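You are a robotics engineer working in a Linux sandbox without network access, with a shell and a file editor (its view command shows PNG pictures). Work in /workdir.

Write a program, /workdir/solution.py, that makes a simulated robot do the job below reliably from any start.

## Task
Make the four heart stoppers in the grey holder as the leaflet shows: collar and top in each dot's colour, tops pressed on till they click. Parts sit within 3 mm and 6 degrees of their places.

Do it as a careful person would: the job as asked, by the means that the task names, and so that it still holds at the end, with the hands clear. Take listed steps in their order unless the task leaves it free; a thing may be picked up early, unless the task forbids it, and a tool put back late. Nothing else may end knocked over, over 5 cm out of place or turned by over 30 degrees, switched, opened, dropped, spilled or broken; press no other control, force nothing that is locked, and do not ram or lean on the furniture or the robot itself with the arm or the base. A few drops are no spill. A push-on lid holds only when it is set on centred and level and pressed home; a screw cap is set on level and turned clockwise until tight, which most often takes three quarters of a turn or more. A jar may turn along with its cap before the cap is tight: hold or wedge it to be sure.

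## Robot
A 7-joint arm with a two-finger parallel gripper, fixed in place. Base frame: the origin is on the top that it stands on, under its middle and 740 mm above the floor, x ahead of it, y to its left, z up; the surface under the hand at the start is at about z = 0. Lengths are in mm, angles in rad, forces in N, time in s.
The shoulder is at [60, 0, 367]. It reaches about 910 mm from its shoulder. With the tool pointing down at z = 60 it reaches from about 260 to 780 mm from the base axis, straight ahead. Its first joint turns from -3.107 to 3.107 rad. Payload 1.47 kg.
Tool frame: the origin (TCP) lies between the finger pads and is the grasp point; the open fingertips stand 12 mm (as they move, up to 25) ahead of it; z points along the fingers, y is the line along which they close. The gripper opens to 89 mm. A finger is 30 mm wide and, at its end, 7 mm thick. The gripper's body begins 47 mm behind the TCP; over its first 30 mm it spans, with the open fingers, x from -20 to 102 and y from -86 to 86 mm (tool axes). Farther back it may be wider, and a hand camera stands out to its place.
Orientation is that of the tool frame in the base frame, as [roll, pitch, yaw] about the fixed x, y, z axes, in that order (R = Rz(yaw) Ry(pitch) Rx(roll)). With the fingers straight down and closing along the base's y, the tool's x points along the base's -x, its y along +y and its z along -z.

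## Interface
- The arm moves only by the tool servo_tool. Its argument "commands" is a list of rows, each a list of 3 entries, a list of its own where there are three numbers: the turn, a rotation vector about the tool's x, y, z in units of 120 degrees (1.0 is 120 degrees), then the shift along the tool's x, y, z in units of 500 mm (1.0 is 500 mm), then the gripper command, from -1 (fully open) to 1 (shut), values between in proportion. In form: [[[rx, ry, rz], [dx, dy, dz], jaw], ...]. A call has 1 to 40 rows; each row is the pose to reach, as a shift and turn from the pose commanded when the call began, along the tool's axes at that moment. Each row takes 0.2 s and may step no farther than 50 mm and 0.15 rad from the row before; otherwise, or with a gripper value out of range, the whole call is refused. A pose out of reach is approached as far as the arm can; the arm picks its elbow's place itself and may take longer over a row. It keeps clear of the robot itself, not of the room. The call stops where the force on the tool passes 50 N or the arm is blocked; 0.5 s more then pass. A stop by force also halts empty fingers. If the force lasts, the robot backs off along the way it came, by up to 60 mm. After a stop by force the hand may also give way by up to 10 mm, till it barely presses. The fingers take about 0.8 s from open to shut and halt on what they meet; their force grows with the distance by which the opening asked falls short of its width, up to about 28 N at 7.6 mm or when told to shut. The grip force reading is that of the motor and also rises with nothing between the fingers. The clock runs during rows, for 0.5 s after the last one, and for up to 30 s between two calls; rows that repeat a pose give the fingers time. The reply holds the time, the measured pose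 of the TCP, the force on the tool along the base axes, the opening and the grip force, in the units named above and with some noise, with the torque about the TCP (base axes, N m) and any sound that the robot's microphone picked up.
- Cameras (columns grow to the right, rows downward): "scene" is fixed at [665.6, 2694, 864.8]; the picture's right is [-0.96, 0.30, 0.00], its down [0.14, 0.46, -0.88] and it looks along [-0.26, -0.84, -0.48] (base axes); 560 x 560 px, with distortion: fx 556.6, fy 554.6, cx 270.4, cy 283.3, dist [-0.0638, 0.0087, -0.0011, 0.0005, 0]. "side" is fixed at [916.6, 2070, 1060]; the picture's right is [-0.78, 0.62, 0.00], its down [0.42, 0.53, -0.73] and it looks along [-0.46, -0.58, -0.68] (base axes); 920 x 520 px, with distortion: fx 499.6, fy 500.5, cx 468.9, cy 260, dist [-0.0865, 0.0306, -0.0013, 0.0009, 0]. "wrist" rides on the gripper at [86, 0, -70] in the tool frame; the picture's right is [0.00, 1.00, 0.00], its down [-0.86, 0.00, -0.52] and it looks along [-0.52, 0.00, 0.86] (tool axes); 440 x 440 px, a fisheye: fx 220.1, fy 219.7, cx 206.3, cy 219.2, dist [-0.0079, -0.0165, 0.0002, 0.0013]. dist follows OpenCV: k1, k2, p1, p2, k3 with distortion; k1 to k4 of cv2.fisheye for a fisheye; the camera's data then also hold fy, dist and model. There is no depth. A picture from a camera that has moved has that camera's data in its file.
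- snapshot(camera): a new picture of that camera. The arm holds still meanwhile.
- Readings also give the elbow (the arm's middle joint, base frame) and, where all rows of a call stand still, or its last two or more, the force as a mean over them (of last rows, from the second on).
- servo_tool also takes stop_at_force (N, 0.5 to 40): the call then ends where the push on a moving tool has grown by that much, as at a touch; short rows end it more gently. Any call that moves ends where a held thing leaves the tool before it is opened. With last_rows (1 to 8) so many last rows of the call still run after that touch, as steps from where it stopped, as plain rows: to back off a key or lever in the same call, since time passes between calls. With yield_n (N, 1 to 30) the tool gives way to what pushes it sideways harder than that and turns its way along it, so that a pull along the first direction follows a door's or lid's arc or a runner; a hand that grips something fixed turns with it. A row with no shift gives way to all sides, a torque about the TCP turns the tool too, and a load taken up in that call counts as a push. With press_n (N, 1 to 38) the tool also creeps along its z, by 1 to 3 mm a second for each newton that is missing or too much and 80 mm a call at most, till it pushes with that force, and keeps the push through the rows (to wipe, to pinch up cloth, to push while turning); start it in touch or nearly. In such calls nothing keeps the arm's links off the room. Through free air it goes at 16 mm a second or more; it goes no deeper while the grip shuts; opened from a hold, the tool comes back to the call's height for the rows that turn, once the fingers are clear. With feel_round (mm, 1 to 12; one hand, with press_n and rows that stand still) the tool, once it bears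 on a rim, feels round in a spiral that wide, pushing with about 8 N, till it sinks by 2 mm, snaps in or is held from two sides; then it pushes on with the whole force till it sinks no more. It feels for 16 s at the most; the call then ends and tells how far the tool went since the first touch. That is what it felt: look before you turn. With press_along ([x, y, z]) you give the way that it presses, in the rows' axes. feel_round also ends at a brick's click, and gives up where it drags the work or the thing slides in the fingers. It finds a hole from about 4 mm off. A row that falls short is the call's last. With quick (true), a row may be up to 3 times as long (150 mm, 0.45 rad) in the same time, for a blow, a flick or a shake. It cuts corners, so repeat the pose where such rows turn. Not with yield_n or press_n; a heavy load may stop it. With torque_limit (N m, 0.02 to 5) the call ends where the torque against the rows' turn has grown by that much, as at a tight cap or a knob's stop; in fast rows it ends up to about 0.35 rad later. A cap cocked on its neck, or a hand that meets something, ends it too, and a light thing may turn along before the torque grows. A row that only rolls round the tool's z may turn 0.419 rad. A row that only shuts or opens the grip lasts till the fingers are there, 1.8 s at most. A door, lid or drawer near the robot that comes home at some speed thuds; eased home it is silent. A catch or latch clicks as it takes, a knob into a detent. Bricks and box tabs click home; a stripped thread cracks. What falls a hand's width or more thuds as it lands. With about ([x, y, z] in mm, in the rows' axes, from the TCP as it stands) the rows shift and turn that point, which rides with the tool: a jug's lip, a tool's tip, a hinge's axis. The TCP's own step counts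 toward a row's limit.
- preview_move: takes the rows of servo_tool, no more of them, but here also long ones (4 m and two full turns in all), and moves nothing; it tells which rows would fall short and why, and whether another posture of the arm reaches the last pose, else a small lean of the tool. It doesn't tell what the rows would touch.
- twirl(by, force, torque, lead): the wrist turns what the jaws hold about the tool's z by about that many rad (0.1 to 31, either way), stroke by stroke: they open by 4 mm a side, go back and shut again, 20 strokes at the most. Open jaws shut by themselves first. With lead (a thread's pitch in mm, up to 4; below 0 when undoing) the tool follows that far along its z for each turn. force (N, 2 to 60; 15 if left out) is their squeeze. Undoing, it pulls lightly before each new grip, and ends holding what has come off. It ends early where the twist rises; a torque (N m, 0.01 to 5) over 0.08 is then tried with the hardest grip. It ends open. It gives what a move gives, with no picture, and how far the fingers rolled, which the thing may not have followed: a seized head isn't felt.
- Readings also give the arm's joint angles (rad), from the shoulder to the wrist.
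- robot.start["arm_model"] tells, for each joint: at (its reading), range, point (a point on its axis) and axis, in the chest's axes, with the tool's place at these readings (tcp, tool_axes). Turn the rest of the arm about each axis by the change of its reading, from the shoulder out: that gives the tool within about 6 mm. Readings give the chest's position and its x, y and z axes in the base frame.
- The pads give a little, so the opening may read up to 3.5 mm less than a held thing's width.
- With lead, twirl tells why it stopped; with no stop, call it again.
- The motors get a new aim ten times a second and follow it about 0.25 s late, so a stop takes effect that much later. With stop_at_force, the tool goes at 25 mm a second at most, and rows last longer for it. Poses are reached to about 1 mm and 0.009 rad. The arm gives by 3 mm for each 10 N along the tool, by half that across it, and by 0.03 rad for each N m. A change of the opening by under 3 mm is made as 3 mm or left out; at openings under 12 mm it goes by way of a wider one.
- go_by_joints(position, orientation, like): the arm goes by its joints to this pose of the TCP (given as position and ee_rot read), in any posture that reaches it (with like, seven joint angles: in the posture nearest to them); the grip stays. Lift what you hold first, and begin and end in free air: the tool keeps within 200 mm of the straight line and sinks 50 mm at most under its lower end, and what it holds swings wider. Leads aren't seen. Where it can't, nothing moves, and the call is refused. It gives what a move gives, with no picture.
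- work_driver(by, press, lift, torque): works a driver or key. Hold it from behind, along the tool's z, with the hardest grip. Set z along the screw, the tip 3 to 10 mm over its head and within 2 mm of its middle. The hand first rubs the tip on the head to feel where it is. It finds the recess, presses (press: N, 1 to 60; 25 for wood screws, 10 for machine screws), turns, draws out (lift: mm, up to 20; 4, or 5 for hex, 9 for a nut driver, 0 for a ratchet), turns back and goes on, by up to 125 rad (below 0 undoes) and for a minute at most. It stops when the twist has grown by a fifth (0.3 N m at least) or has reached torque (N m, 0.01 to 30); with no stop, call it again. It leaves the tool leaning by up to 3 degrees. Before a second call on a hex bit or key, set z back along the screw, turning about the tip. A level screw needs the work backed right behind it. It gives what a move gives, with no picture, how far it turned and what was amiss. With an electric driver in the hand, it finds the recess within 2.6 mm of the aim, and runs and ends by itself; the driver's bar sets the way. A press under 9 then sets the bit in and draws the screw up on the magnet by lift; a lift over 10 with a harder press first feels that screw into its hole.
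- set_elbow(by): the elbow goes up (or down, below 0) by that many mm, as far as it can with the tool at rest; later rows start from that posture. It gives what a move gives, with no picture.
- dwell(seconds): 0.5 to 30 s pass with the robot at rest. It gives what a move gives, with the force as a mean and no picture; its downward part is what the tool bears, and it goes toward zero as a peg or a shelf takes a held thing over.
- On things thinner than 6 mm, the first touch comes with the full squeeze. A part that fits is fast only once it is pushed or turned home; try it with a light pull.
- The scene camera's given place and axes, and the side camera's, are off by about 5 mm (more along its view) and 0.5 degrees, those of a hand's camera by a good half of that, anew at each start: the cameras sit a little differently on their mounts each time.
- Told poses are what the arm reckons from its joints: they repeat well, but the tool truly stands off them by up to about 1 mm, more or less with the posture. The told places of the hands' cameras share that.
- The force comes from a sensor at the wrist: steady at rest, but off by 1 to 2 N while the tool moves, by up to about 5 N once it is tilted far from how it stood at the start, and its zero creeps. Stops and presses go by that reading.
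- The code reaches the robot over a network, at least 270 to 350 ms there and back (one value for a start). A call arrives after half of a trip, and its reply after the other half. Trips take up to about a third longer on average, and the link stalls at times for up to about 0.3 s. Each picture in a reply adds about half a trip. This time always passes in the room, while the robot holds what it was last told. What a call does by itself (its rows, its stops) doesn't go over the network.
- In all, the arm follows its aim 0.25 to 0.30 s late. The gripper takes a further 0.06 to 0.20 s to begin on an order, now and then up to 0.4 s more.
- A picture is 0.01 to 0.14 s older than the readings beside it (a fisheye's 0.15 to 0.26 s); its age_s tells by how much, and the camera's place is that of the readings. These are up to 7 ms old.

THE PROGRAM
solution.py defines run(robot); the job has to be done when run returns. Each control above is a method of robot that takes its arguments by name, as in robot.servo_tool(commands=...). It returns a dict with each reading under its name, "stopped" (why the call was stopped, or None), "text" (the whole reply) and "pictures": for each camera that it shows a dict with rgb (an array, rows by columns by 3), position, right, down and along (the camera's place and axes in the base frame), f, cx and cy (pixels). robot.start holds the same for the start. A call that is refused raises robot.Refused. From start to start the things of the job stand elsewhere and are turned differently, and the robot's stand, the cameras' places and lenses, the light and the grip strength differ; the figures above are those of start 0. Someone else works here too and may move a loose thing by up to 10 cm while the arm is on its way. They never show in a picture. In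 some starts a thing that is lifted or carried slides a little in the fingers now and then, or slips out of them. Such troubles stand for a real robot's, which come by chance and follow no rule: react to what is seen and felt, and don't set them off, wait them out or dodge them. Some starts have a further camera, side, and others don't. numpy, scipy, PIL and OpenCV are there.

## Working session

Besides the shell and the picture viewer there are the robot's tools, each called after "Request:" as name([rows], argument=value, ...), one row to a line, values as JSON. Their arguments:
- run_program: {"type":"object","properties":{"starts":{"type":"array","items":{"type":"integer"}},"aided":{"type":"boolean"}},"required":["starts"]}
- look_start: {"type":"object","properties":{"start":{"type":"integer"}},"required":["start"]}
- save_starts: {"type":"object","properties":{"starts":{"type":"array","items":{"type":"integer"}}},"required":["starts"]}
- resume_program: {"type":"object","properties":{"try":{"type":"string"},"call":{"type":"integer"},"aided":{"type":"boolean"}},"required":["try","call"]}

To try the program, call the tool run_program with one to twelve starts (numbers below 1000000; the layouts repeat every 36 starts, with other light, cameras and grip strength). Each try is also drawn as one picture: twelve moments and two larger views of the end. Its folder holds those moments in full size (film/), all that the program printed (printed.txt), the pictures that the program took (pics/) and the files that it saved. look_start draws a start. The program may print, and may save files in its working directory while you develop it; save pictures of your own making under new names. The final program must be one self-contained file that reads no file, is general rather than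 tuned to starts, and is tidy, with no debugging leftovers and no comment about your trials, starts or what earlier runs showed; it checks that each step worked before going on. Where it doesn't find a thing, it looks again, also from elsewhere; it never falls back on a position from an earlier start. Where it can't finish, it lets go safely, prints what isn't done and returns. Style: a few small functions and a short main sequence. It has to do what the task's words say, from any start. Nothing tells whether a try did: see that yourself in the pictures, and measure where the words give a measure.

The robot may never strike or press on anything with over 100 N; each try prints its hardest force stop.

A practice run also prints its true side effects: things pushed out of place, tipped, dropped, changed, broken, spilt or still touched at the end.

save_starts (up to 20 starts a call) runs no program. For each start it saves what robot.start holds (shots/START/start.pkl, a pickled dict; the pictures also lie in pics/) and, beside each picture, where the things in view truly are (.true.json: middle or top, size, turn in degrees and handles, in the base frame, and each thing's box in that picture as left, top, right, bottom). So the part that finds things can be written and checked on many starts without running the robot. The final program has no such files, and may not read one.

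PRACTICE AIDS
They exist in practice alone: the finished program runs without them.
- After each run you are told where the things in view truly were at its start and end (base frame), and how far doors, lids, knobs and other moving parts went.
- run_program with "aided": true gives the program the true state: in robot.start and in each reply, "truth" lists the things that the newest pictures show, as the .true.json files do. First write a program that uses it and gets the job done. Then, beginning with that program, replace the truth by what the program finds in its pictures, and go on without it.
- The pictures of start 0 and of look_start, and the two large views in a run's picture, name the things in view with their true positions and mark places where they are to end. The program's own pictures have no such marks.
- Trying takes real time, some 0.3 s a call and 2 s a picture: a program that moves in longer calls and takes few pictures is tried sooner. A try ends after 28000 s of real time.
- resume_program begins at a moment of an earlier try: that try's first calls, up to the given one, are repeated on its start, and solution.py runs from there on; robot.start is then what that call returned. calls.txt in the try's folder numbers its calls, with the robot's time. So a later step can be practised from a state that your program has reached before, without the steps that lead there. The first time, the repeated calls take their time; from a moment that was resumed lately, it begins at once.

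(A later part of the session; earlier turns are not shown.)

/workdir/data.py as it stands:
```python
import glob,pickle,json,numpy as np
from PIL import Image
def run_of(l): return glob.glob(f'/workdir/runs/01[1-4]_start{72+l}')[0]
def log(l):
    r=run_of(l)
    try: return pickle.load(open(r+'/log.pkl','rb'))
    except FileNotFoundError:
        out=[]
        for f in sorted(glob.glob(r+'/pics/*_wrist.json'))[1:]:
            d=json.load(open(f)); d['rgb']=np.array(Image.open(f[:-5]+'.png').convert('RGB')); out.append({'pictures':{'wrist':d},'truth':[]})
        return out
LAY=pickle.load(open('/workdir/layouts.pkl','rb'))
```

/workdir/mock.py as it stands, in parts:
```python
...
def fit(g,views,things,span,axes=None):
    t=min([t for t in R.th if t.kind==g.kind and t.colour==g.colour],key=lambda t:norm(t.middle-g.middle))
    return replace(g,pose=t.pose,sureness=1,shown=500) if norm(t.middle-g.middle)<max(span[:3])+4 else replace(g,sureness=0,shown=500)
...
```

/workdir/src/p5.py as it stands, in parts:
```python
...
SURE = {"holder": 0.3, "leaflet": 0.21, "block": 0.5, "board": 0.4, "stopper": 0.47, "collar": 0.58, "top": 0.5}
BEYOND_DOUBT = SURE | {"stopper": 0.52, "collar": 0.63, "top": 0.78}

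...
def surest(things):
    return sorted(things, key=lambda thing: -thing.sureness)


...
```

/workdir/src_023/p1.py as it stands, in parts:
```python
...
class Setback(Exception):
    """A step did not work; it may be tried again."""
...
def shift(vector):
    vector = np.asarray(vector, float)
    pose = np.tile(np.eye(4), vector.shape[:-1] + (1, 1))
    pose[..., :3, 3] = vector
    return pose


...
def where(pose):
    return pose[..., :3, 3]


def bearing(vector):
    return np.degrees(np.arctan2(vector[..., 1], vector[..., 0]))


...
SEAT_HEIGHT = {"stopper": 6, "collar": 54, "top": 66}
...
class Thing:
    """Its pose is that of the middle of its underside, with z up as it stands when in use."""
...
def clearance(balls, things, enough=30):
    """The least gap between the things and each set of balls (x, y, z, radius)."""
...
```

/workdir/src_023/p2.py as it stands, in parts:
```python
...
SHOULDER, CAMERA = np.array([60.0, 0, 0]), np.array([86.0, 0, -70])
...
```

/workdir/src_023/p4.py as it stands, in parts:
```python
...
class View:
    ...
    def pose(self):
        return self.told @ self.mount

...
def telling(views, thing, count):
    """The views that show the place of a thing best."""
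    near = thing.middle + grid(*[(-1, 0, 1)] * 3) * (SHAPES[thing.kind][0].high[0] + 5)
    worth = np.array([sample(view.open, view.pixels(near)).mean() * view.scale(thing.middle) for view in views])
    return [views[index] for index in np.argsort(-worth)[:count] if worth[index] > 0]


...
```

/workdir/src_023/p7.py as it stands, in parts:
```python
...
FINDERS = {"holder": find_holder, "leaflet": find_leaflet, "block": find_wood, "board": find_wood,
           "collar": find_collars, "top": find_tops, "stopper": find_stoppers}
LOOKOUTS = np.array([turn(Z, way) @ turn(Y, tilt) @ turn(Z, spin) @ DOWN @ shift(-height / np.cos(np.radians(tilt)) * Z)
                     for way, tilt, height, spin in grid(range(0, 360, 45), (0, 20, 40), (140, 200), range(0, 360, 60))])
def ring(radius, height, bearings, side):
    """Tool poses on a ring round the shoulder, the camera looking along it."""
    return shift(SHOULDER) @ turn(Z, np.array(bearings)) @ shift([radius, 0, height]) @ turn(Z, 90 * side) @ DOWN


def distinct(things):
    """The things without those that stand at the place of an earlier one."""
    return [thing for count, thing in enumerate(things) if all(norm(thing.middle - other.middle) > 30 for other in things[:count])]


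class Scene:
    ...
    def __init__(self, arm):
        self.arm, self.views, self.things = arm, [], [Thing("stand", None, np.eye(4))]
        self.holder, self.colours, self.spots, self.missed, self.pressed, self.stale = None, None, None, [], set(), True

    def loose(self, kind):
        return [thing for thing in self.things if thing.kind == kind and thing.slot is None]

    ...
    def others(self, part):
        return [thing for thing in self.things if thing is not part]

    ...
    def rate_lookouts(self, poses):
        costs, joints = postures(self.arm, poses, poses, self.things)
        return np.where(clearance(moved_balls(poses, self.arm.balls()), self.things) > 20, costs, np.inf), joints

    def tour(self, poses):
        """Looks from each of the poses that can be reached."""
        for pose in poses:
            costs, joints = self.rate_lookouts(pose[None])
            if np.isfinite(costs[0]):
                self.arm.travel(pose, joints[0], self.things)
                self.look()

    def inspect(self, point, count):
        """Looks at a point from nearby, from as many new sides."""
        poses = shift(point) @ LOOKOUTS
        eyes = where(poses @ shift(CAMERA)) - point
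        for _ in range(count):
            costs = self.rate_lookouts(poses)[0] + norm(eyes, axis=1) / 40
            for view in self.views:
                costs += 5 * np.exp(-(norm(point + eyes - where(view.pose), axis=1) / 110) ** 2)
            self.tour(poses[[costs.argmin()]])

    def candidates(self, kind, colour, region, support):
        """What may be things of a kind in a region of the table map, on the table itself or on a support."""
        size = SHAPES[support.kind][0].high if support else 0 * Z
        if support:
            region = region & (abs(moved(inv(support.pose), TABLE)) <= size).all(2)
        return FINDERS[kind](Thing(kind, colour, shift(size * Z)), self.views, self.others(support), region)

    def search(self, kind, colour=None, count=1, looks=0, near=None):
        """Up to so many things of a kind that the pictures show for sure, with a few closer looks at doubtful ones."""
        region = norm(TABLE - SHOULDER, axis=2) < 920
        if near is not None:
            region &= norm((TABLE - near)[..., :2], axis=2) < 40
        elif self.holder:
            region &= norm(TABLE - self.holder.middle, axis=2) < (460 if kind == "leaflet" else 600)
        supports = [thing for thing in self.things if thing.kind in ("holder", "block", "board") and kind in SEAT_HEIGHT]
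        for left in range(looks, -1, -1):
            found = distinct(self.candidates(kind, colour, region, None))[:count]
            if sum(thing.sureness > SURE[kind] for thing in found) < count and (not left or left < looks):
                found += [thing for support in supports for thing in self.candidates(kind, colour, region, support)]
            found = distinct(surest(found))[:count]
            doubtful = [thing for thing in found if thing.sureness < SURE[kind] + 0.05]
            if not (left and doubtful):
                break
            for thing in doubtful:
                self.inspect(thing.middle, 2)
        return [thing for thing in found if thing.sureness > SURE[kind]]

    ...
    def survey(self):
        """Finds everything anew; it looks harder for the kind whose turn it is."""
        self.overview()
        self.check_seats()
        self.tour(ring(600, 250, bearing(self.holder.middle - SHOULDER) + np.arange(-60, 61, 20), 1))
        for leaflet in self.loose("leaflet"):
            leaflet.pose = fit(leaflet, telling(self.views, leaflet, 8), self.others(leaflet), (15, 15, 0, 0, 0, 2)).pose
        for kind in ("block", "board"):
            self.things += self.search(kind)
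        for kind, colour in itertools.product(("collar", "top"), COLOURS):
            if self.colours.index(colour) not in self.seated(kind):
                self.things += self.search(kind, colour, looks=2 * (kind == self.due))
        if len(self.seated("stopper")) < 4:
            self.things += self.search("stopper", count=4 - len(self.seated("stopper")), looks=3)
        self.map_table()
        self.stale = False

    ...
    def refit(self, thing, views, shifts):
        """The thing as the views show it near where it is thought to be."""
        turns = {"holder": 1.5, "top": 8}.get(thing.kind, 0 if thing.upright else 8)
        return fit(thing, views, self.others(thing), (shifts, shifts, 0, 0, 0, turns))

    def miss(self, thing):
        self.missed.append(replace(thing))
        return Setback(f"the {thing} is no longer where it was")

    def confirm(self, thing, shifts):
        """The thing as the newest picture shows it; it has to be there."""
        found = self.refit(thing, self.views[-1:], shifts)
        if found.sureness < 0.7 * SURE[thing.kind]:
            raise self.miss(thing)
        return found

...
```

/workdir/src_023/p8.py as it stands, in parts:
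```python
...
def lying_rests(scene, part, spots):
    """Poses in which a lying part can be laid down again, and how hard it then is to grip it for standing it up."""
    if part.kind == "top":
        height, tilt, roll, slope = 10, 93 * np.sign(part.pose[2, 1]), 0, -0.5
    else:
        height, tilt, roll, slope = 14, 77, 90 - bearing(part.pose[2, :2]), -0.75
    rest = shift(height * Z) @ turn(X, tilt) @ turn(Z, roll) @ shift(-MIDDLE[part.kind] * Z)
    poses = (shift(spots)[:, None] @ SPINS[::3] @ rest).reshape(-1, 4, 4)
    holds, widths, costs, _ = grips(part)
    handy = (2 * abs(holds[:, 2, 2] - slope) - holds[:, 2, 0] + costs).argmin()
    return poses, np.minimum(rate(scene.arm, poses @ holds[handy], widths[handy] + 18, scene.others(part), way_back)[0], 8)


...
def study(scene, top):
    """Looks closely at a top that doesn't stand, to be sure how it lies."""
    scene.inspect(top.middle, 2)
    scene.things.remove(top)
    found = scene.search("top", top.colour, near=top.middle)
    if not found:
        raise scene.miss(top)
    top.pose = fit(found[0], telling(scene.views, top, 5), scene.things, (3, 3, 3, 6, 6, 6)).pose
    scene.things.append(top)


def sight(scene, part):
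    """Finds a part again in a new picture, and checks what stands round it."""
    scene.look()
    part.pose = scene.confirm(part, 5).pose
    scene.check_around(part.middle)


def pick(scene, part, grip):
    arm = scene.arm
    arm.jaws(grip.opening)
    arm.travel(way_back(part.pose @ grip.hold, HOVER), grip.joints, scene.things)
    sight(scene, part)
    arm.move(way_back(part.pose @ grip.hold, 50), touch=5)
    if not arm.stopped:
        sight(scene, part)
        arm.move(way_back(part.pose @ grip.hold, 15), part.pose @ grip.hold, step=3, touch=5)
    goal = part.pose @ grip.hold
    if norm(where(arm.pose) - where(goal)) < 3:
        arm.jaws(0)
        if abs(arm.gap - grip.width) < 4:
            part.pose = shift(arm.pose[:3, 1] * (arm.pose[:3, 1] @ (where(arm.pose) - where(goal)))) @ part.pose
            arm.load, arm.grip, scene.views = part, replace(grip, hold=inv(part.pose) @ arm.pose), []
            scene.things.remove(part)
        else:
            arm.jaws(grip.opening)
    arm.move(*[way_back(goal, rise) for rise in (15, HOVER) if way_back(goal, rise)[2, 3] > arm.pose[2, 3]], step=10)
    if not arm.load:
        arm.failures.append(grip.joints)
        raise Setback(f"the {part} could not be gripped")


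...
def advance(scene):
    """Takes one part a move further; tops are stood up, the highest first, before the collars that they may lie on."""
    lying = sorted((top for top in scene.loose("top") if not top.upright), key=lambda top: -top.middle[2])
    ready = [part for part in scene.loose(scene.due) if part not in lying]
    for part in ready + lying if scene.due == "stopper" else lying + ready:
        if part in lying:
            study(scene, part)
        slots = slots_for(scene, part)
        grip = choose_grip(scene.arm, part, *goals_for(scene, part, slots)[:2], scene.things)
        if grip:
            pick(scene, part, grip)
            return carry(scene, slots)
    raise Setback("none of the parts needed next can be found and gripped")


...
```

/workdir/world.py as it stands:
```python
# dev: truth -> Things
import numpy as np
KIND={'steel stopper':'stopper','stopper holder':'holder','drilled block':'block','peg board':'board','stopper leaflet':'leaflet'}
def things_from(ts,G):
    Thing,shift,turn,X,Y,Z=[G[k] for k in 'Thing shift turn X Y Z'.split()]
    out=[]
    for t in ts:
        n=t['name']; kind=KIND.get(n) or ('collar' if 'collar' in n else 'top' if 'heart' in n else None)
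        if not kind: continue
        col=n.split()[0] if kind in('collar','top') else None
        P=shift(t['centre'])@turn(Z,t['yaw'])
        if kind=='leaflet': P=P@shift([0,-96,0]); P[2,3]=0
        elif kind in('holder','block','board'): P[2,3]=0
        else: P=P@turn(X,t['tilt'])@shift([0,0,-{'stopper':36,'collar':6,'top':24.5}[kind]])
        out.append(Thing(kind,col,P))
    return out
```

```bash
cd /workdir && cat rp.py; cat mock.py | head -150; ls runs | tail -30; cat runs/023_start31/printed.txt | tail -20
```

```text
# replay helper: scene at picture n of a run
import pickle,glob,json,numpy as np
from PIL import Image
import vis
globals().update(vis.load(1,2,3,4,5,6,7,8))
class FakeRobot:
    def __init__(s,start): s.start=start
def pics(run): return sorted(glob.glob(run+'/pics/*_wrist.png'),key=lambda f:int(f.split('/')[-1].split('_')[0]))
def picture(run,n):
    f=pics(run)[n]; p=json.load(open(f[:-4]+'.json')); p=p.get('camera',p); p['rgb']=np.array(Image.open(f).convert('RGB')); return p
def metas(run): return {e['n']:e for e in pickle.load(open(run+'/meta.pkl','rb'))}
def view_at(run,n,M=None,mount=None):
    e=(M or metas(run))[n]; p=picture(run,n); v=View(p,e['tool'],e['gap'],e['mount'] if mount is None else mount); v.rgb=p['rgb']; return v
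def scene_at(run,n,M=None):
    e=(M or metas(run))[n]; s=int(run.rstrip('/').split('start')[-1])%36
    arm=Arm(FakeRobot(pickle.load(open(f'shots/{s}/start.pkl','rb')))); arm.pose=arm.aim=e['tool']; arm.gap=e['gap']; arm.joints=e['joints']; arm.mount[:]=e['mount']
    sc=Scene(arm); sc.things=[Thing(*t) for t in e['things']]; sc.holder=next((t for t in sc.things if t.kind=='holder'),None)
    if e['load'] is not None: arm.load=sc.things[e['load']]
    return sc
# offline flow test: mock.py [-e] layouts   (-e injects slips and moves); no vision, crude contacts
import pickle,sys,time,traceback,numpy as np
from data import LAY
from world import things_from
src=''.join(open(f'/workdir/src/p{i}.py').read() for i in range(1,9)); exec(compile(src,'solution.py','exec'))
np.set_printoptions(precision=1,suppress=True,linewidth=200)
EV='-e' in sys.argv; VERB='-v' in sys.argv
def world(l):
    ts=list(LAY[l])
    if l==0: ts.append(dict(name='stopper leaflet',centre=[799,56,133],yaw=-134,tilt=0))
    if l in(8,31): ts.append(dict(name='stopper leaflet',centre=[547,585,133] if l==31 else [573,592,133],yaw=0,tilt=0))
    th=things_from(ts,globals()); H=[t for t in th if t.kind=='holder'][0]; B=([t for t in th if t.kind=='block']+[H])[0]
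    for t in th:
        if t.kind=='stopper' and not t.upright:
            c=where(t.pose@shift(36*Z)); t.pose=shift(c)@turn(Z,bearing(c-B.middle))@turn(Y,77)@shift(-36*Z)
    return th,H
class Robot:
    class Refused(Exception): pass
    def __init__(s,l):
        s.start=pickle.load(open(f'/workdir/shots/{l}/start.pkl','rb')); s.K=Kinematics(s.start); s.q=np.array(s.start['joint angles']); s.T=s.K.forward(s.q[None])[0][0]
        s.th,s.H=world(l); s.gap=89; s.held=None; s.rng=np.random.default_rng(l); s.n=0; s.picks=0; s.down=set()
    def reply(s,stopped=None,text=''):
        s.n+=1
        if s.held: s.held.pose=s.T@s.rel
        return {'position':where(s.T),'ee_rot':Rotation.from_matrix(s.T[:3,:3]).as_euler('xyz'),'joint angles':s.q,'finger_gap':s.gap,'stopped':stopped,'text':text}
    def floor(s,p):
        for k in range(4):
            z=s.H.pose@seat(p.kind,k)
            if norm((where(z)-where(p.pose))[:2])<2: return z[2,3]-p.pose[2,3]
        return -p.balls[:,2].min()
    def go_by_joints(s,position,orientation,like):
        s.T=shift(position); s.T[:3,:3]=Rotation.from_euler('xyz',orientation).as_matrix(); s.q=np.array(like)
        if EV and s.held and s.rng.random()<0.05:
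            p=s.held; s.held=None; s.gap=0; c=s.took.copy(); p.pose=shift([*s.rng.uniform(-9,9,2),0])@c; print('   slip',p); return s.reply('left')
        if EV and s.rng.random()<0.01:
            p=s.rng.choice([t for t in s.th if t is not s.held and t.kind in('holder','stopper','collar') and t.pose[2,3]<1]); d=shift([*s.rng.uniform(-15,15,2),0]); print('   moved',p)
            for t in s.th:
                if t is p or p is s.H and t is not s.held and abs(moved(inv(p.pose),t.middle[None])[0]/[130,30,1e3]).max()<1 and t.kind in SEAT_HEIGHT and t.pose[2,3]>3: t.new=d@t.pose
            for t in s.th: t.pose=t.__dict__.pop('new',t.pose)
        return s.reply()
    def servo_tool(s,commands,stop_at_force=None):
        assert 1<=len(commands)<=40; T0=s.T; last=np.eye(4); stop=None; text=''
        for r,d,j in commands:
            step=shift(np.array(d)*500)@turn(np.array(r)*120); assert norm(where(step)-where(last))<=50 and -1<=j<=1; last=step; was=s.T; s.T=T0@step
            want=(1-j)*44.5
            if s.held:
                s.held.pose=s.T@s.rel; f=s.floor(s.held)
                if want>s.gap+3: s.held.pose=shift(f*Z)@s.held.pose; s.held=None
                elif f>0.2 and s.T[2,3]<was[2,3]:
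                    s.T=shift(f*Z)@s.T; stop='touch'; text='heard: snap' if (stop_at_force or 0)>20 and s.rng.random()<.7 else ''; break
            elif want<s.gap:
                tip=where(s.T@shift(15*Z)); p=min([t for t in s.th if t.kind in SEAT_HEIGHT],key=lambda t:norm(t.middle-tip))
                if norm(p.middle-tip)<32 and want==0:
                    y=moved(inv(s.T),p.balls[:,:3])[:,1]; s.gap=s.width; s.held=p; s.rel=inv(s.T)@p.pose; s.took=p.pose; s.picks+=1
            elif s.gap==0 and stop_at_force and stop_at_force>30 and s.T[2,3]<139: s.T=was; stop='touch'; break
            if not s.held: s.gap=want
        q,ok=s.K.inverse(s.T[None],s.q[None]); s.q=q[0]
        if not ok[0]: print('   UNREACHABLE',where(s.T))
        return s.reply(stop,text)
class V:
    def __init__(s,a): s.pose=a.pose@shift(CAMERA); s.centre=np.zeros(2); s.focal=np.ones(2)
    def pixels(s,p): return np.zeros((len(p),2))
Arm.look=lambda a:V(a)
def fit(g,views,things,span,axes=None):
    t=min([t for t in R.th if t.kind==g.kind and t.colour==g.colour],key=lambda t:norm(t.middle-g.middle))
    return replace(g,pose=t.pose,sureness=1,shown=500) if norm(t.middle-g.middle)<max(span[:3])+4 else replace(g,sureness=0,shown=500)
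def finder(g,views,things,allowed):
    if g.pose[2,3]: return []
    return [replace(g,pose=t.pose,sureness=1) for t in R.th if t.kind==g.kind and t.colour==g.colour and not any(o.kind==t.kind and norm(o.middle-t.middle)<5 for o in things)]
for k in FINDERS: FINDERS[k]=finder
find_tops=finder; telling=lambda v,t,c:v[-c:]; calibrate=lambda *a:0; dot_colours=lambda *a:COLOURS
def map_table(s):
    P=TABLE[::8,::8].reshape(-1,3); L=s.loose('leaflet')[0]; loc=moved(inv(L.pose),P)
    s.spots=P[(abs(norm(P-SHOULDER,axis=1)-455)<165)&(loc[:,1]>-520)&(abs(loc[:,0])<520)]
Scene.map_table=map_table
_pick=pick
def pick(s,p,g):
    R.width=g.width
    if VERB or g.cost>9: print('   pick',p,p.middle,f'cost {g.cost:.1f} w{g.width}/{g.opening} tilt {lean(p.pose@g.hold@DOWN):.0f}',flush=True)
    _pick(s,p,g)
_route=Arm.route
def route(a,j,th):
    try:
        t=time.time(); r=_route(a,j,th)
        if VERB and len(r)>3 or len(r)>5: print('   route',a.load,where(a.model.forward(r)[0]).round().astype(int).tolist(),f'{time.time()-t:.1f}')
        return r
    except Setback:
        E=np.array([a.joints,j]); print('   no route',a.load,E.round(2).tolist(),where(a.model.forward(E)[0]).round().tolist(),a.gaps(E,th),flush=True); raise
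Arm.route=route
for l in [int(a) for a in sys.argv[1:] if a[0]!='-']:
    R=Robot(l); t0=time.time(); print('layout',l,flush=True)
    try: run(R)
    except Exception: traceback.print_exc(limit=-3)
    print('   picks',R.picks,'calls',R.n,'t',round(time.time()-t0),flush=True)
014_start105
014_start106
014_start107
014_start97
014_start98
014_start99
015_start12
016_start12
017_start12
017_start14
017_start15
018_start15
019_start12
019_start14
019_start15
019_start16
019_start17
019_start18
020_start12
020_start14
020_start15
020_start16
021_start6
022_start1
023_start1
023_start13
023_start15
023_start16
023_start31
023_start6
Setback: the red top could not be gripped
Setback: the red top could not be gripped
Setback: the red top is no longer where it was
Setback: the red top is no longer where it was
Setback: the red top is no longer where it was
Setback: the red top is no longer where it was
Setback: the red top could not be gripped
Setback: the red top could not be gripped
Setback: the red top is no longer where it was
Setback: the red top could not be gripped
Setback: the red top could not be gripped
Setback: the red top could not be gripped
Setback: the red top could not be gripped
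Setback: the red top could not be gripped
Setback: the red top could not be gripped
Setback: the red top is no longer where it was
Setback: the red top could not be gripped
Setback: the red top is no longer where it was
Not done: collar at hole 1, collar at hole 2, collar at hole 3, collar at hole 4, top at hole 1, top at hole 2, top at hole 3, top at hole 4
real 2604 wait 1174 cpu 1207 pics 525 clock 3276.8 MB 401 leaflet still
```

```bash
cd /workdir && python - <<'E'
def sub(f, a, b):
    s = open(f).read(); assert s.count(a) == 1, (f, a, s.count(a)); open(f, "w").write(s.replace(a, b))
sub("src/p5.py", '"top": 0.78}', '"top": 0.75}')
sub("src/p7.py", '''    def inspect(self, point, count):
        """Looks at a point from nearby, from as many new sides."""
        poses = shift(point) @ LOOKOUTS
        eyes = where(poses @ shift(CAMERA)) - point
        for _ in range(count):
            costs = self.rate_lookouts(poses)[0] + norm(eyes, axis=1) / 40
''', '''    def inspect(self, point, along=0 * Z):
        """Looks at a point from nearby, from two new sides; if a line is given, by preference along that."""
        poses = shift(point) @ LOOKOUTS
        eyes = where(poses @ shift(CAMERA)) - point
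        for _ in range(2):
            costs = self.rate_lookouts(poses)[0] + norm(eyes, axis=1) / 40 - abs(eyes @ along) / 30
''')
sub("src/p7.py", '''        return FINDERS[kind](Thing(kind, colour, shift(size * Z)), self.views, self.others(support), region)
''', '''        found = FINDERS[kind](Thing(kind, colour, shift(size * Z)), self.views, self.others(support), region)
        return [thing for thing in found if kind not in SEAT_HEIGHT or clearance(thing.balls, self.loose("leaflet")) > -10]

    def trust(self, thing):
        """How sure it is that a thing is there, less a little for each time that one like it proved not to be."""
        misses = sum(str(other) == str(thing) and norm(other.middle - thing.middle) < 30 for other in self.missed)
        return thing.sureness - 0.08 * misses
''')
sub("src/p7.py", '''            found = distinct(self.candidates(kind, colour, region, None))[:count]
            if sum(thing.sureness > SURE[kind] for thing in found) < count and (not left or left < looks):
                found += [thing for support in supports for thing in self.candidates(kind, colour, region, support)]
            found = distinct(surest(found))[:count]
            doubtful = [thing for thing in found if thing.sureness < SURE[kind] + 0.05]
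            if not (left and doubtful):
                break
            for thing in doubtful:
                self.inspect(thing.middle, 2)
''', '''            found = distinct(self.candidates(kind, colour, region, None))
            if sum(self.trust(thing) > BEYOND_DOUBT[kind] for thing in found) < count and (not left or left < looks):
                found += [thing for support in supports for thing in self.candidates(kind, colour, region, support)]
            found = distinct(sorted(found, key=self.trust, reverse=True))[:count]
            doubtful = [thing for thing in found if self.trust(thing) < BEYOND_DOUBT[kind]]
            if not (left and doubtful):
                break
            for thing in doubtful:
                self.inspect(thing.middle)
''')
sub("src/p7.py", '''        self.tour(ring(600, 250, bearing(self.holder.middle - SHOULDER) + np.arange(-60, 61, 20), 1))
''', '''        radius, side = next(self.rounds)
        self.tour(ring(radius, 250, bearing(self.holder.middle - SHOULDER) + np.arange(-60, 61, 20), side))
''')
sub("src/p7.py", '''        self.holder, self.colours, self.spots, self.missed, self.pressed, self.stale = None, None, None, [], set(), True
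''', '''        self.holder, self.colours, self.spots, self.missed, self.pressed, self.stale = None, None, None, [], set(), True
        self.rounds = itertools.cycle([(600, 1), (580, -1), (640, 1), (500, -1), (520, 1), (660, -1)])
''')
sub("src/p7.py", '''looks=2 * (kind == self.due))''', '''looks=2 * (self.due != "stopper"))''')
sub("src/p8.py", '''    """Looks closely at a top that doesn't stand, to be sure how it lies."""
    scene.inspect(top.middle, 2)
    scene.things.remove(top)
    found = scene.search("top", top.colour, near=top.middle)
    if not found:
        raise scene.miss(top)
    top.pose = fit(found[0], telling(scene.views, top, 5), scene.things, (3, 3, 3, 6, 6, 6)).pose
    scene.things.append(top)
''', '''    """Looks closely at a top's faces, to be sure that it is one and how it stands or lies."""
    scene.inspect(top.middle, top.pose[:3, 1] * [1, 1, 0])
    scene.things.remove(top)
    found = [fit(guess, telling(scene.views, guess, 5), scene.things, (3, 3, 0, 0, 0, 6) if guess.upright else (3, 3, 3, 6, 6, 6))
             for guess in scene.search("top", top.colour, near=top.middle)]
    if not found or found[0].sureness < 0.6:
        raise scene.miss(top)
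    top.pose = found[0].pose
    scene.things.append(top)
''')
sub("src/p8.py", '''    part.pose = scene.confirm(part, 5).pose
    scene.check_around''', '''    part.pose = scene.confirm(part, 5).pose
    if part.kind == "top":
        part.pose = scene.refit(part, scene.views[-4:], 5).pose
    scene.check_around''')
sub("src/p8.py", '''        if part in lying:
            study(scene, part)''', '''        if part.kind == "top":
            study(scene, part)''')
sub("src/p8.py", '''        raise Setback(f"the {part} could not be gripped")''', '''        raise scene.miss(part, "could not be gripped")''')
sub("src/p7.py", '''    def miss(self, thing):
        self.missed.append(replace(thing))
        return Setback(f"the {thing} is no longer where it was")''', '''    def miss(self, thing, how="is no longer where it was"):
        self.missed.append(replace(thing))
        return Setback(f"the {thing} {how}")''')
E
cat build.sh; cat par.sh; ./build.sh dev; export OMP_NUM_THREADS=1 OPENBLAS_NUM_THREADS=1; (python mock.py 1 > /tmp/m1.txt 2>&1 & python mock.py -e 31 > /tmp/m2.txt 2>&1; wait); cat /tmp/m1.txt /tmp/m2.txt
```

```text
#!/bin/bash
# build.sh [dev]
cd /workdir; cat src/p[1-8].py > solution.py; [ "$1" = dev ] && cat dev.py >> solution.py; python -m py_compile solution.py && wc -l solution.py
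#!/bin/bash
# par.sh script layouts... : run on two cores
export OMP_NUM_THREADS=1 OPENBLAS_NUM_THREADS=1
s=$1; shift; a=("$@"); n=$(( (${#a[@]}+1)/2 ))
python $s ${a[@]:0:$n} > v/a.txt 2>&1 & python $s ${a[@]:$n} > v/b.txt 2>&1; wait; cat v/a.txt v/b.txt
1458 solution.py
layout 1
   pick stopper [412. 668.  41.] cost 9.4 w8/18 tilt 30
All four heart stoppers are made.
   picks 16 calls 301 t 38
layout 31
   pick purple top [841. 237.  26.] cost 12.9 w48/66 tilt 47
   pick yellow top [756. 431.  10.] cost 16.1 w54/72 tilt 39
   moved holder
Setback: the holder is no longer where it was
All four heart stoppers are made.
   picks 18 calls 347 t 54
```

Request:
run_program(starts=[1,31,7,8,21,29], aided=true)

```text
start 1: the program ran to its end; ended at 1507 s after 604 calls; force stops 0; side effects: none; picture: runs/024_start1/film.png
truly, at the start (base frame, mm): stopper holder middle [159.0, 384.0, 20.0], turned -91.0 degrees; steel stopper middle [412.0, 668.0, 36.0], turned -169.0 degrees; red collar middle [-46.0, 510.0, 6.0], turned -72.0 degrees; steel stopper middle [259.0, 499.0, 36.0], turned 112.0 degrees; yellow collar middle [259.0, 774.0, 6.0], turned -90.0 degrees; steel stopper middle [81.0, 537.0, 36.0], turned 37.0 degrees; teal collar middle [292.0, 350.0, 6.0], turned -128.0 degrees; steel stopper middle [87.0, 422.0, 36.0], turned -77.0 degrees; purple collar middle [122.0, 654.0, 6.0], turned 12.0 degrees; red heart top middle [215.0, 184.0, 26.0], turned 37.0 degrees; yellow heart top middle [31.0, 394.0, 10.0], turned -123.0 degrees; teal heart top middle [301.0, 145.0, 10.0], turned -43.0 degrees; purple heart top middle [260.0, 245.0, 16.0], turned 11.0 degrees; stopper leaflet middle [432.0, 400.0, 133.0], turned -90.0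 degrees; peg board middle [176.0, 167.0, 14.0], turned -91.0 degrees
truly, at the end (base frame, mm): stopper holder middle [159.0, 384.0, 20.0], turned -91.0 degrees; steel stopper middle [163.0, 291.0, 42.0], turned 85.0 degrees; red collar middle [165.0, 476.0, 60.0], turned -103.0 degrees; steel stopper middle [165.0, 352.0, 42.0], turned 89.0 degrees; yellow collar middle [165.0, 414.0, 60.0], turned -31.0 degrees; steel stopper middle [165.0, 476.0, 42.0], turned 22.0 degrees; teal collar middle [165.0, 352.0, 60.0], turned -129.0 degrees; steel stopper middle [165.0, 414.0, 42.0], turned -94.0 degrees; purple collar middle [163.0, 291.0, 60.0], turned 41.0 degrees; red heart top middle [165.0, 476.0, 91.0], turned -91.0 degrees; yellow heart top middle [165.0, 414.0, 91.0], turned -90.0 degrees; teal heart top middle [165.0, 352.0, 91.0], turned -91.0 degrees; purple heart top middle [163.0, 291.0, 91.0], turned -90.0 degrees; peg board middle [176.0, 167.0, 14.0], turned -91.0 degrees; stopper leaflet middle [434.0, 400.0, 133.0], turned -90.0 degrees; drilled block middle [243.0, 615.0, 19.0], turned -90.0 degrees
Setback: the stopper left the fingers
Setback: the stopper left the fingers
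Setback: there is no clear way for the arm
Setback: there is no clear way for the arm
Setback: there is no clear way for the arm
Setback: there is no clear way for the arm
All four heart stoppers are made.
real 1128 wait 600 cpu 328 pics 197 clock 1507.2 MB 471 leaflet still

start 31: the program ran to its end; ended at 1046 s after 432 calls; force stops 0; side effects: none; picture: runs/024_start31/film.png
truly, at the start (base frame, mm): stopper holder middle [429.0, 149.0, 20.0], turned 13.0 degrees; steel stopper middle [217.0, 444.0, 36.0], turned -148.0 degrees; red collar middle [471.0, 250.0, 6.0], turned 32.0 degrees; steel stopper middle [370.0, 268.0, 36.0], turned 21.0 degrees; yellow collar middle [542.0, 287.0, 6.0], turned 178.0 degrees; steel stopper middle [198.0, 294.0, 36.0], turned 41.0 degrees; teal collar middle [308.0, 590.0, 6.0], turned -174.0 degrees; steel stopper middle [672.0, 234.0, 36.0], turned -131.0 degrees; purple collar middle [442.0, 429.0, 6.0], turned -139.0 degrees; red heart top middle [559.0, 381.0, 10.0], turned 179.0 degrees; yellow heart top middle [756.0, 431.0, 10.0], turned 75.0 degrees; teal heart top middle [627.0, 313.0, 10.0], turned 64.0 degrees; purple heart top middle [841.0, 237.0, 26.0], turned 147.0 degrees; drilled block middle [335.0, 393.0, 19.0], turned 0.0 degrees; tall poured block middle [25.0, 227.0, 21.0], turned 100.0 degrees; medium poured block middle [28.0, 324.0, 16.0], turned -20.0 degrees
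truly, at the end (base frame, mm): stopper holder middle [429.0, 149.0, 20.0], turned 13.0 degrees; steel stopper middle [336.0, 136.0, 42.0], turned 164.0 degrees; red collar middle [335.0, 135.0, 60.0], turned -31.0 degrees; steel stopper middle [457.0, 163.0, 42.0], turned 2.0 degrees; yellow collar middle [397.0, 150.0, 60.0], turned -155.0 degrees; steel stopper middle [517.0, 176.0, 42.0], turned 8.0 degrees; teal collar middle [457.0, 163.0, 60.0], turned 64.0 degrees; steel stopper middle [396.0, 149.0, 42.0], turned -133.0 degrees; purple collar middle [517.0, 176.0, 60.0], turned -155.0 degrees; red heart top middle [336.0, 136.0, 91.0], turned -167.0 degrees; yellow heart top middle [396.0, 149.0, 91.0], turned -168.0 degrees; teal heart top middle [457.0, 163.0, 91.0], turned -168.0 degrees; purple heart top middle [517.0, 176.0, 91.0], turned -168.0 degrees; drilled block middle [335.0, 393.0, 19.0], turned 0.0 degrees
All four heart stoppers are made.
real 794 wait 443 cpu 175 pics 129 clock 1046.0 MB 364 leaflet still

start 7: the program ran to its end; ended at 4102 s after 1662 calls; force stops 0; side effects: none; picture: runs/024_start7/film.png
truly, at the start (base frame, mm): stopper holder middle [456.0, -281.0, 20.0], turned 178.0 degrees; steel stopper middle [814.0, -380.0, 36.0], turned 121.0 degrees; red collar middle [410.0, -435.0, 6.0], turned -162.0 degrees; steel stopper middle [256.0, -419.0, 36.0], turned 10.0 degrees; yellow collar middle [760.0, -217.0, 6.0], turned 66.0 degrees; steel stopper middle [746.0, -405.0, 36.0], turned 44.0 degrees; teal collar middle [626.0, -124.0, 6.0], turned -80.0 degrees; steel stopper middle [480.0, -371.0, 36.0], turned -108.0 degrees; purple collar middle [693.0, -263.0, 6.0], turned 141.0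 degrees; red heart top middle [92.0, -369.0, 10.0], turned 174.0 degrees; yellow heart top middle [541.0, -166.0, 10.0], turned -164.0 degrees; teal heart top middle [196.0, -253.0, 41.0], turned -162.0 degrees; purple heart top middle [121.0, -433.0, 10.0], turned 67.0 degrees; peg board middle [239.0, -295.0, 14.0], turned -177.0 degrees
truly, at the end (base frame, mm): stopper holder middle [456.0, -282.0, 20.0], turned 178.0 degrees; steel stopper middle [549.0, -292.0, 42.0], turned -166.0 degrees; red collar middle [550.0, -292.0, 60.0], turned -135.0 degrees; steel stopper middle [486.0, -289.0, 42.0], turned 39.0 degrees; yellow collar middle [486.0, -288.0, 60.0], turned -40.0 degrees; steel stopper middle [363.0, -285.0, 42.0], turned 163.0 degrees; teal collar middle [424.0, -286.0, 60.0], turned -127.0 degrees; steel stopper middle [424.0, -286.0, 42.0], turned -93.0 degrees; purple collar middle [363.0, -285.0, 60.0], turned 123.0 degrees; red heart top middle [549.0, -292.0, 91.0], turned 177.0 degrees; yellow heart top middle [486.0, -289.0, 91.0], turned 178.0 degrees; teal heart top middle [424.0, -286.0, 91.0], turned 178.0 degrees; purple heart top middle [126.0, -425.0, 19.0], turned 34.0 degrees; peg board middle [239.0, -295.0, 14.0], turned -177.0 degrees
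Setback: the stopper is no longer where it was
Setback: the yellow top left the fingers
Setback: the red top left the fingers
Setback: the purple top left the fingers
Setback: the purple top is no longer where it was
Setback: the purple top is no longer where it was
Setback: the purple top is no longer where it was
Setback: the red top left the fingers
Setback: the purple top is no longer where it was
Setback: the red top is no longer where it was
Setback: the red top is no longer where it was
Setback: the red top does not click
Setback: the red top does not click
Setback: the red top does not click
Setback: the red top does not click
Setback: the red top does not click
Setback: the red top does not click
Setback: the red top does not click
Setback: the red top does not click
Setback: the red top does not click
Setback: the red top does not click
Not done: top at hole 1, top at hole 4
real 3059 wait 1467 cpu 1375 pics 613 clock 4101.5 MB 473 leaflet still

start 8: the program ran to its end; ended at 1071 s after 439 calls; force stops 0; side effects: none; picture: runs/024_start8/film.png
truly, at the start (base frame, mm): stopper holder middle [520.0, 279.0, 20.0], turned -3.0 degrees; steel stopper middle [398.0, 166.0, 36.0], turned -137.0 degrees; red collar middle [257.0, 272.0, 6.0], turned 110.0 degrees; steel stopper middle [202.0, 445.0, 36.0], turned -15.0 degrees; yellow collar middle [611.0, 178.0, 6.0], turned 114.0 degrees; steel stopper middle [244.0, 376.0, 36.0], turned 93.0 degrees; teal collar middle [573.0, 423.0, 6.0], turned 79.0 degrees; steel stopper middle [255.0, 186.0, 36.0], turned -63.0 degrees; purple collar middle [463.0, 409.0, 6.0], turned 84.0 degrees; red heart top middle [429.0, 387.0, 10.0], turned -53.0 degrees; yellow heart top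 middle [487.0, 424.0, 17.0], turned -172.0 degrees; teal heart top middle [854.0, 200.0, 41.0], turned 44.0 degrees; purple heart top middle [711.0, 285.0, 10.0], turned 161.0 degrees; drilled block middle [335.0, 393.0, 19.0], turned 0.0 degrees; tall poured block middle [25.0, 227.0, 21.0], turned 100.0 degrees; medium poured block middle [28.0, 324.0, 16.0], turned -20.0 degrees
truly, at the end (base frame, mm): stopper holder middle [520.0, 279.0, 20.0], turned -3.0 degrees; steel stopper middle [614.0, 282.0, 42.0], turned -92.0 degrees; red collar middle [429.0, 288.0, 60.0], turned 91.0 degrees; steel stopper middle [551.0, 283.0, 42.0], turned -63.0 degrees; yellow collar middle [490.0, 287.0, 60.0], turned 112.0 degrees; steel stopper middle [428.0, 289.0, 42.0], turned 92.0 degrees; teal collar middle [551.0, 283.0, 60.0], turned 90.0 degrees; steel stopper middle [490.0, 287.0, 42.0], turned -80.0 degrees; purple collar middle [614.0, 282.0, 60.0], turned 82.0 degrees; red heart top middle [428.0, 289.0, 91.0], turned 177.0 degrees; yellow heart top middle [490.0, 287.0, 91.0], turned -3.0 degrees; teal heart top middle [551.0, 283.0, 91.0], turned -3.0 degrees; purple heart top middle [614.0, 282.0, 91.0], turned 177.0 degrees; drilled block middle [335.0, 393.0, 19.0], turned 0.0 degrees
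All four heart stoppers are made.
real 826 wait 473 cpu 170 pics 129 clock 1070.5 MB 357 leaflet still

start 21: the program ran to its end; ended at 1023 s after 431 calls; force stops 0; side effects: none; picture: runs/024_start21/film.png
truly, at the start (base frame, mm): stopper holder middle [257.0, 328.0, 20.0], turned -84.0 degrees; steel stopper middle [331.0, 725.0, 36.0], turned 176.0 degrees; red collar middle [365.0, 624.0, 6.0], turned 23.0 degrees; steel stopper middle [142.0, 510.0, 13.0], turned 150.0 degrees; yellow collar middle [161.0, 457.0, 6.0], turned 77.0 degrees; steel stopper middle [495.0, 590.0, 36.0], turned 75.0 degrees; steel stopper middle [219.0, 493.0, 36.0], turned -129.0 degrees; purple collar middle [347.0, 341.0, 6.0], turned -107.0 degrees; red heart top middle [387.0, 277.0, 10.0], turned 175.0 degrees; yellow heart top middle [124.0, 392.0, 21.0], turned -90.0 degrees; teal heart top middle [288.0, 10.0, 10.0], turned -50.0 degrees; purple heart top middle [310.0, 131.0, 26.0], turned 47.0 degrees; stopper leaflet middle [531.0, 334.0, 133.0], turned -89.0 degrees; peg board middle [268.0, 115.0, 14.0], turned -90.0 degrees; drilled block middle [230.0, 590.0, 19.0], turned -93.0 degrees
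truly, at the end (base frame, mm): stopper holder middle [257.0, 328.0, 20.0], turned -84.0 degrees; steel stopper middle [266.0, 297.0, 42.0], turned -58.0 degrees; red collar middle [254.0, 421.0, 60.0], turned -32.0 degrees; steel stopper middle [259.0, 359.0, 42.0], turned -85.0 degrees; yellow collar middle [260.0, 359.0, 60.0], turned 68.0 degrees; steel stopper middle [272.0, 235.0, 42.0], turned -67.0 degrees; teal collar middle [266.0, 297.0, 60.0], turned 7.0 degrees; steel stopper middle [254.0, 420.0, 42.0], turned -124.0 degrees; purple collar middle [272.0, 235.0, 60.0], turned -102.0 degrees; red heart top middle [254.0, 421.0, 91.0], turned -85.0 degrees; yellow heart top middle [259.0, 359.0, 91.0], turned -84.0 degrees; teal heart top middle [266.0, 297.0, 91.0], turned -84.0 degrees; purple heart top middle [272.0, 235.0, 91.0], turned -85.0 degrees; peg board middle [268.0, 115.0, 14.0], turned -90.0 degrees; stopper leaflet middle [531.0, 334.0, 133.0], turned -89.0 degrees
Setback: none of the parts needed next can be found and gripped
All four heart stoppers are made.
real 757 wait 436 cpu 159 pics 126 clock 1022.8 MB 326 leaflet still

start 29: the program ran to its end; ended at 1020 s after 431 calls; force stops 0; side effects: none; picture: runs/024_start29/film.png
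truly, at the start (base frame, mm): stopper holder middle [203.0, 337.0, 20.0], turned 172.0 degrees; steel stopper middle [225.0, 237.0, 36.0], turned 153.0 degrees; red collar middle [297.0, 209.0, 6.0], turned -158.0 degrees; steel stopper middle [3.0, 521.0, 36.0], turned 108.0 degrees; yellow collar middle [-16.0, 463.0, 6.0], turned 30.0 degrees; steel stopper middle [34.0, 392.0, 36.0], turned 16.0 degrees; teal collar middle [252.0, 503.0, 6.0], turned -153.0 degrees; steel stopper middle [169.0, 522.0, 36.0], turned 113.0 degrees; purple collar middle [149.0, 204.0, 6.0], turned -61.0 degrees; red heart top middle [315.0, -96.0, 10.0], turned -114.0 degrees; yellow heart top middle [353.0, 125.0, 10.0], turned 160.0 degrees; teal heart top middle [369.0, -17.0, 10.0], turned 117.0 degrees; purple heart top middle [274.0, 110.0, 10.0], turned -178.0 degrees; drilled block middle [343.0, 465.0, 19.0], turned -90.0 degrees; stopper leaflet middle [532.0, 250.0, 133.0], turned -90.0 degrees; medium poured block middle [274.0, 772.0, 16.0], turned -110.0 degrees
truly, at the end (base frame, mm): stopper holder middle [203.0, 337.0, 20.0], turned 172.0 degrees; steel stopper middle [110.0, 346.0, 42.0], turned 175.0 degrees; red collar middle [294.0, 318.0, 60.0], turned -136.0 degrees; steel stopper middle [171.0, 337.0, 42.0], turned 98.0 degrees; yellow collar middle [233.0, 327.0, 60.0], turned 36.0 degrees; steel stopper middle [232.0, 327.0, 42.0], turned 6.0 degrees; teal collar middle [171.0, 337.0, 60.0], turned -87.0 degrees; steel stopper middle [294.0, 318.0, 42.0], turned 91.0 degrees; purple collar middle [110.0, 346.0, 60.0], turned -11.0 degrees; red heart top middle [294.0, 318.0, 91.0], turned 172.0 degrees; yellow heart top middle [232.0, 327.0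, 91.0], turned 172.0 degrees; teal heart top middle [171.0, 337.0, 91.0], turned 172.0 degrees; purple heart top middle [110.0, 346.0, 91.0], turned 171.0 degrees; drilled block middle [343.0, 465.0, 19.0], turned -90.0 degrees; stopper leaflet middle [532.0, 250.0, 133.0], turned -90.0 degrees; peg board middle [268.0, 15.0, 14.0], turned -90.0 degrees
All four heart stoppers are made.
real 765 wait 443 cpu 159 pics 125 clock 1019.5 MB 368 leaflet still
```

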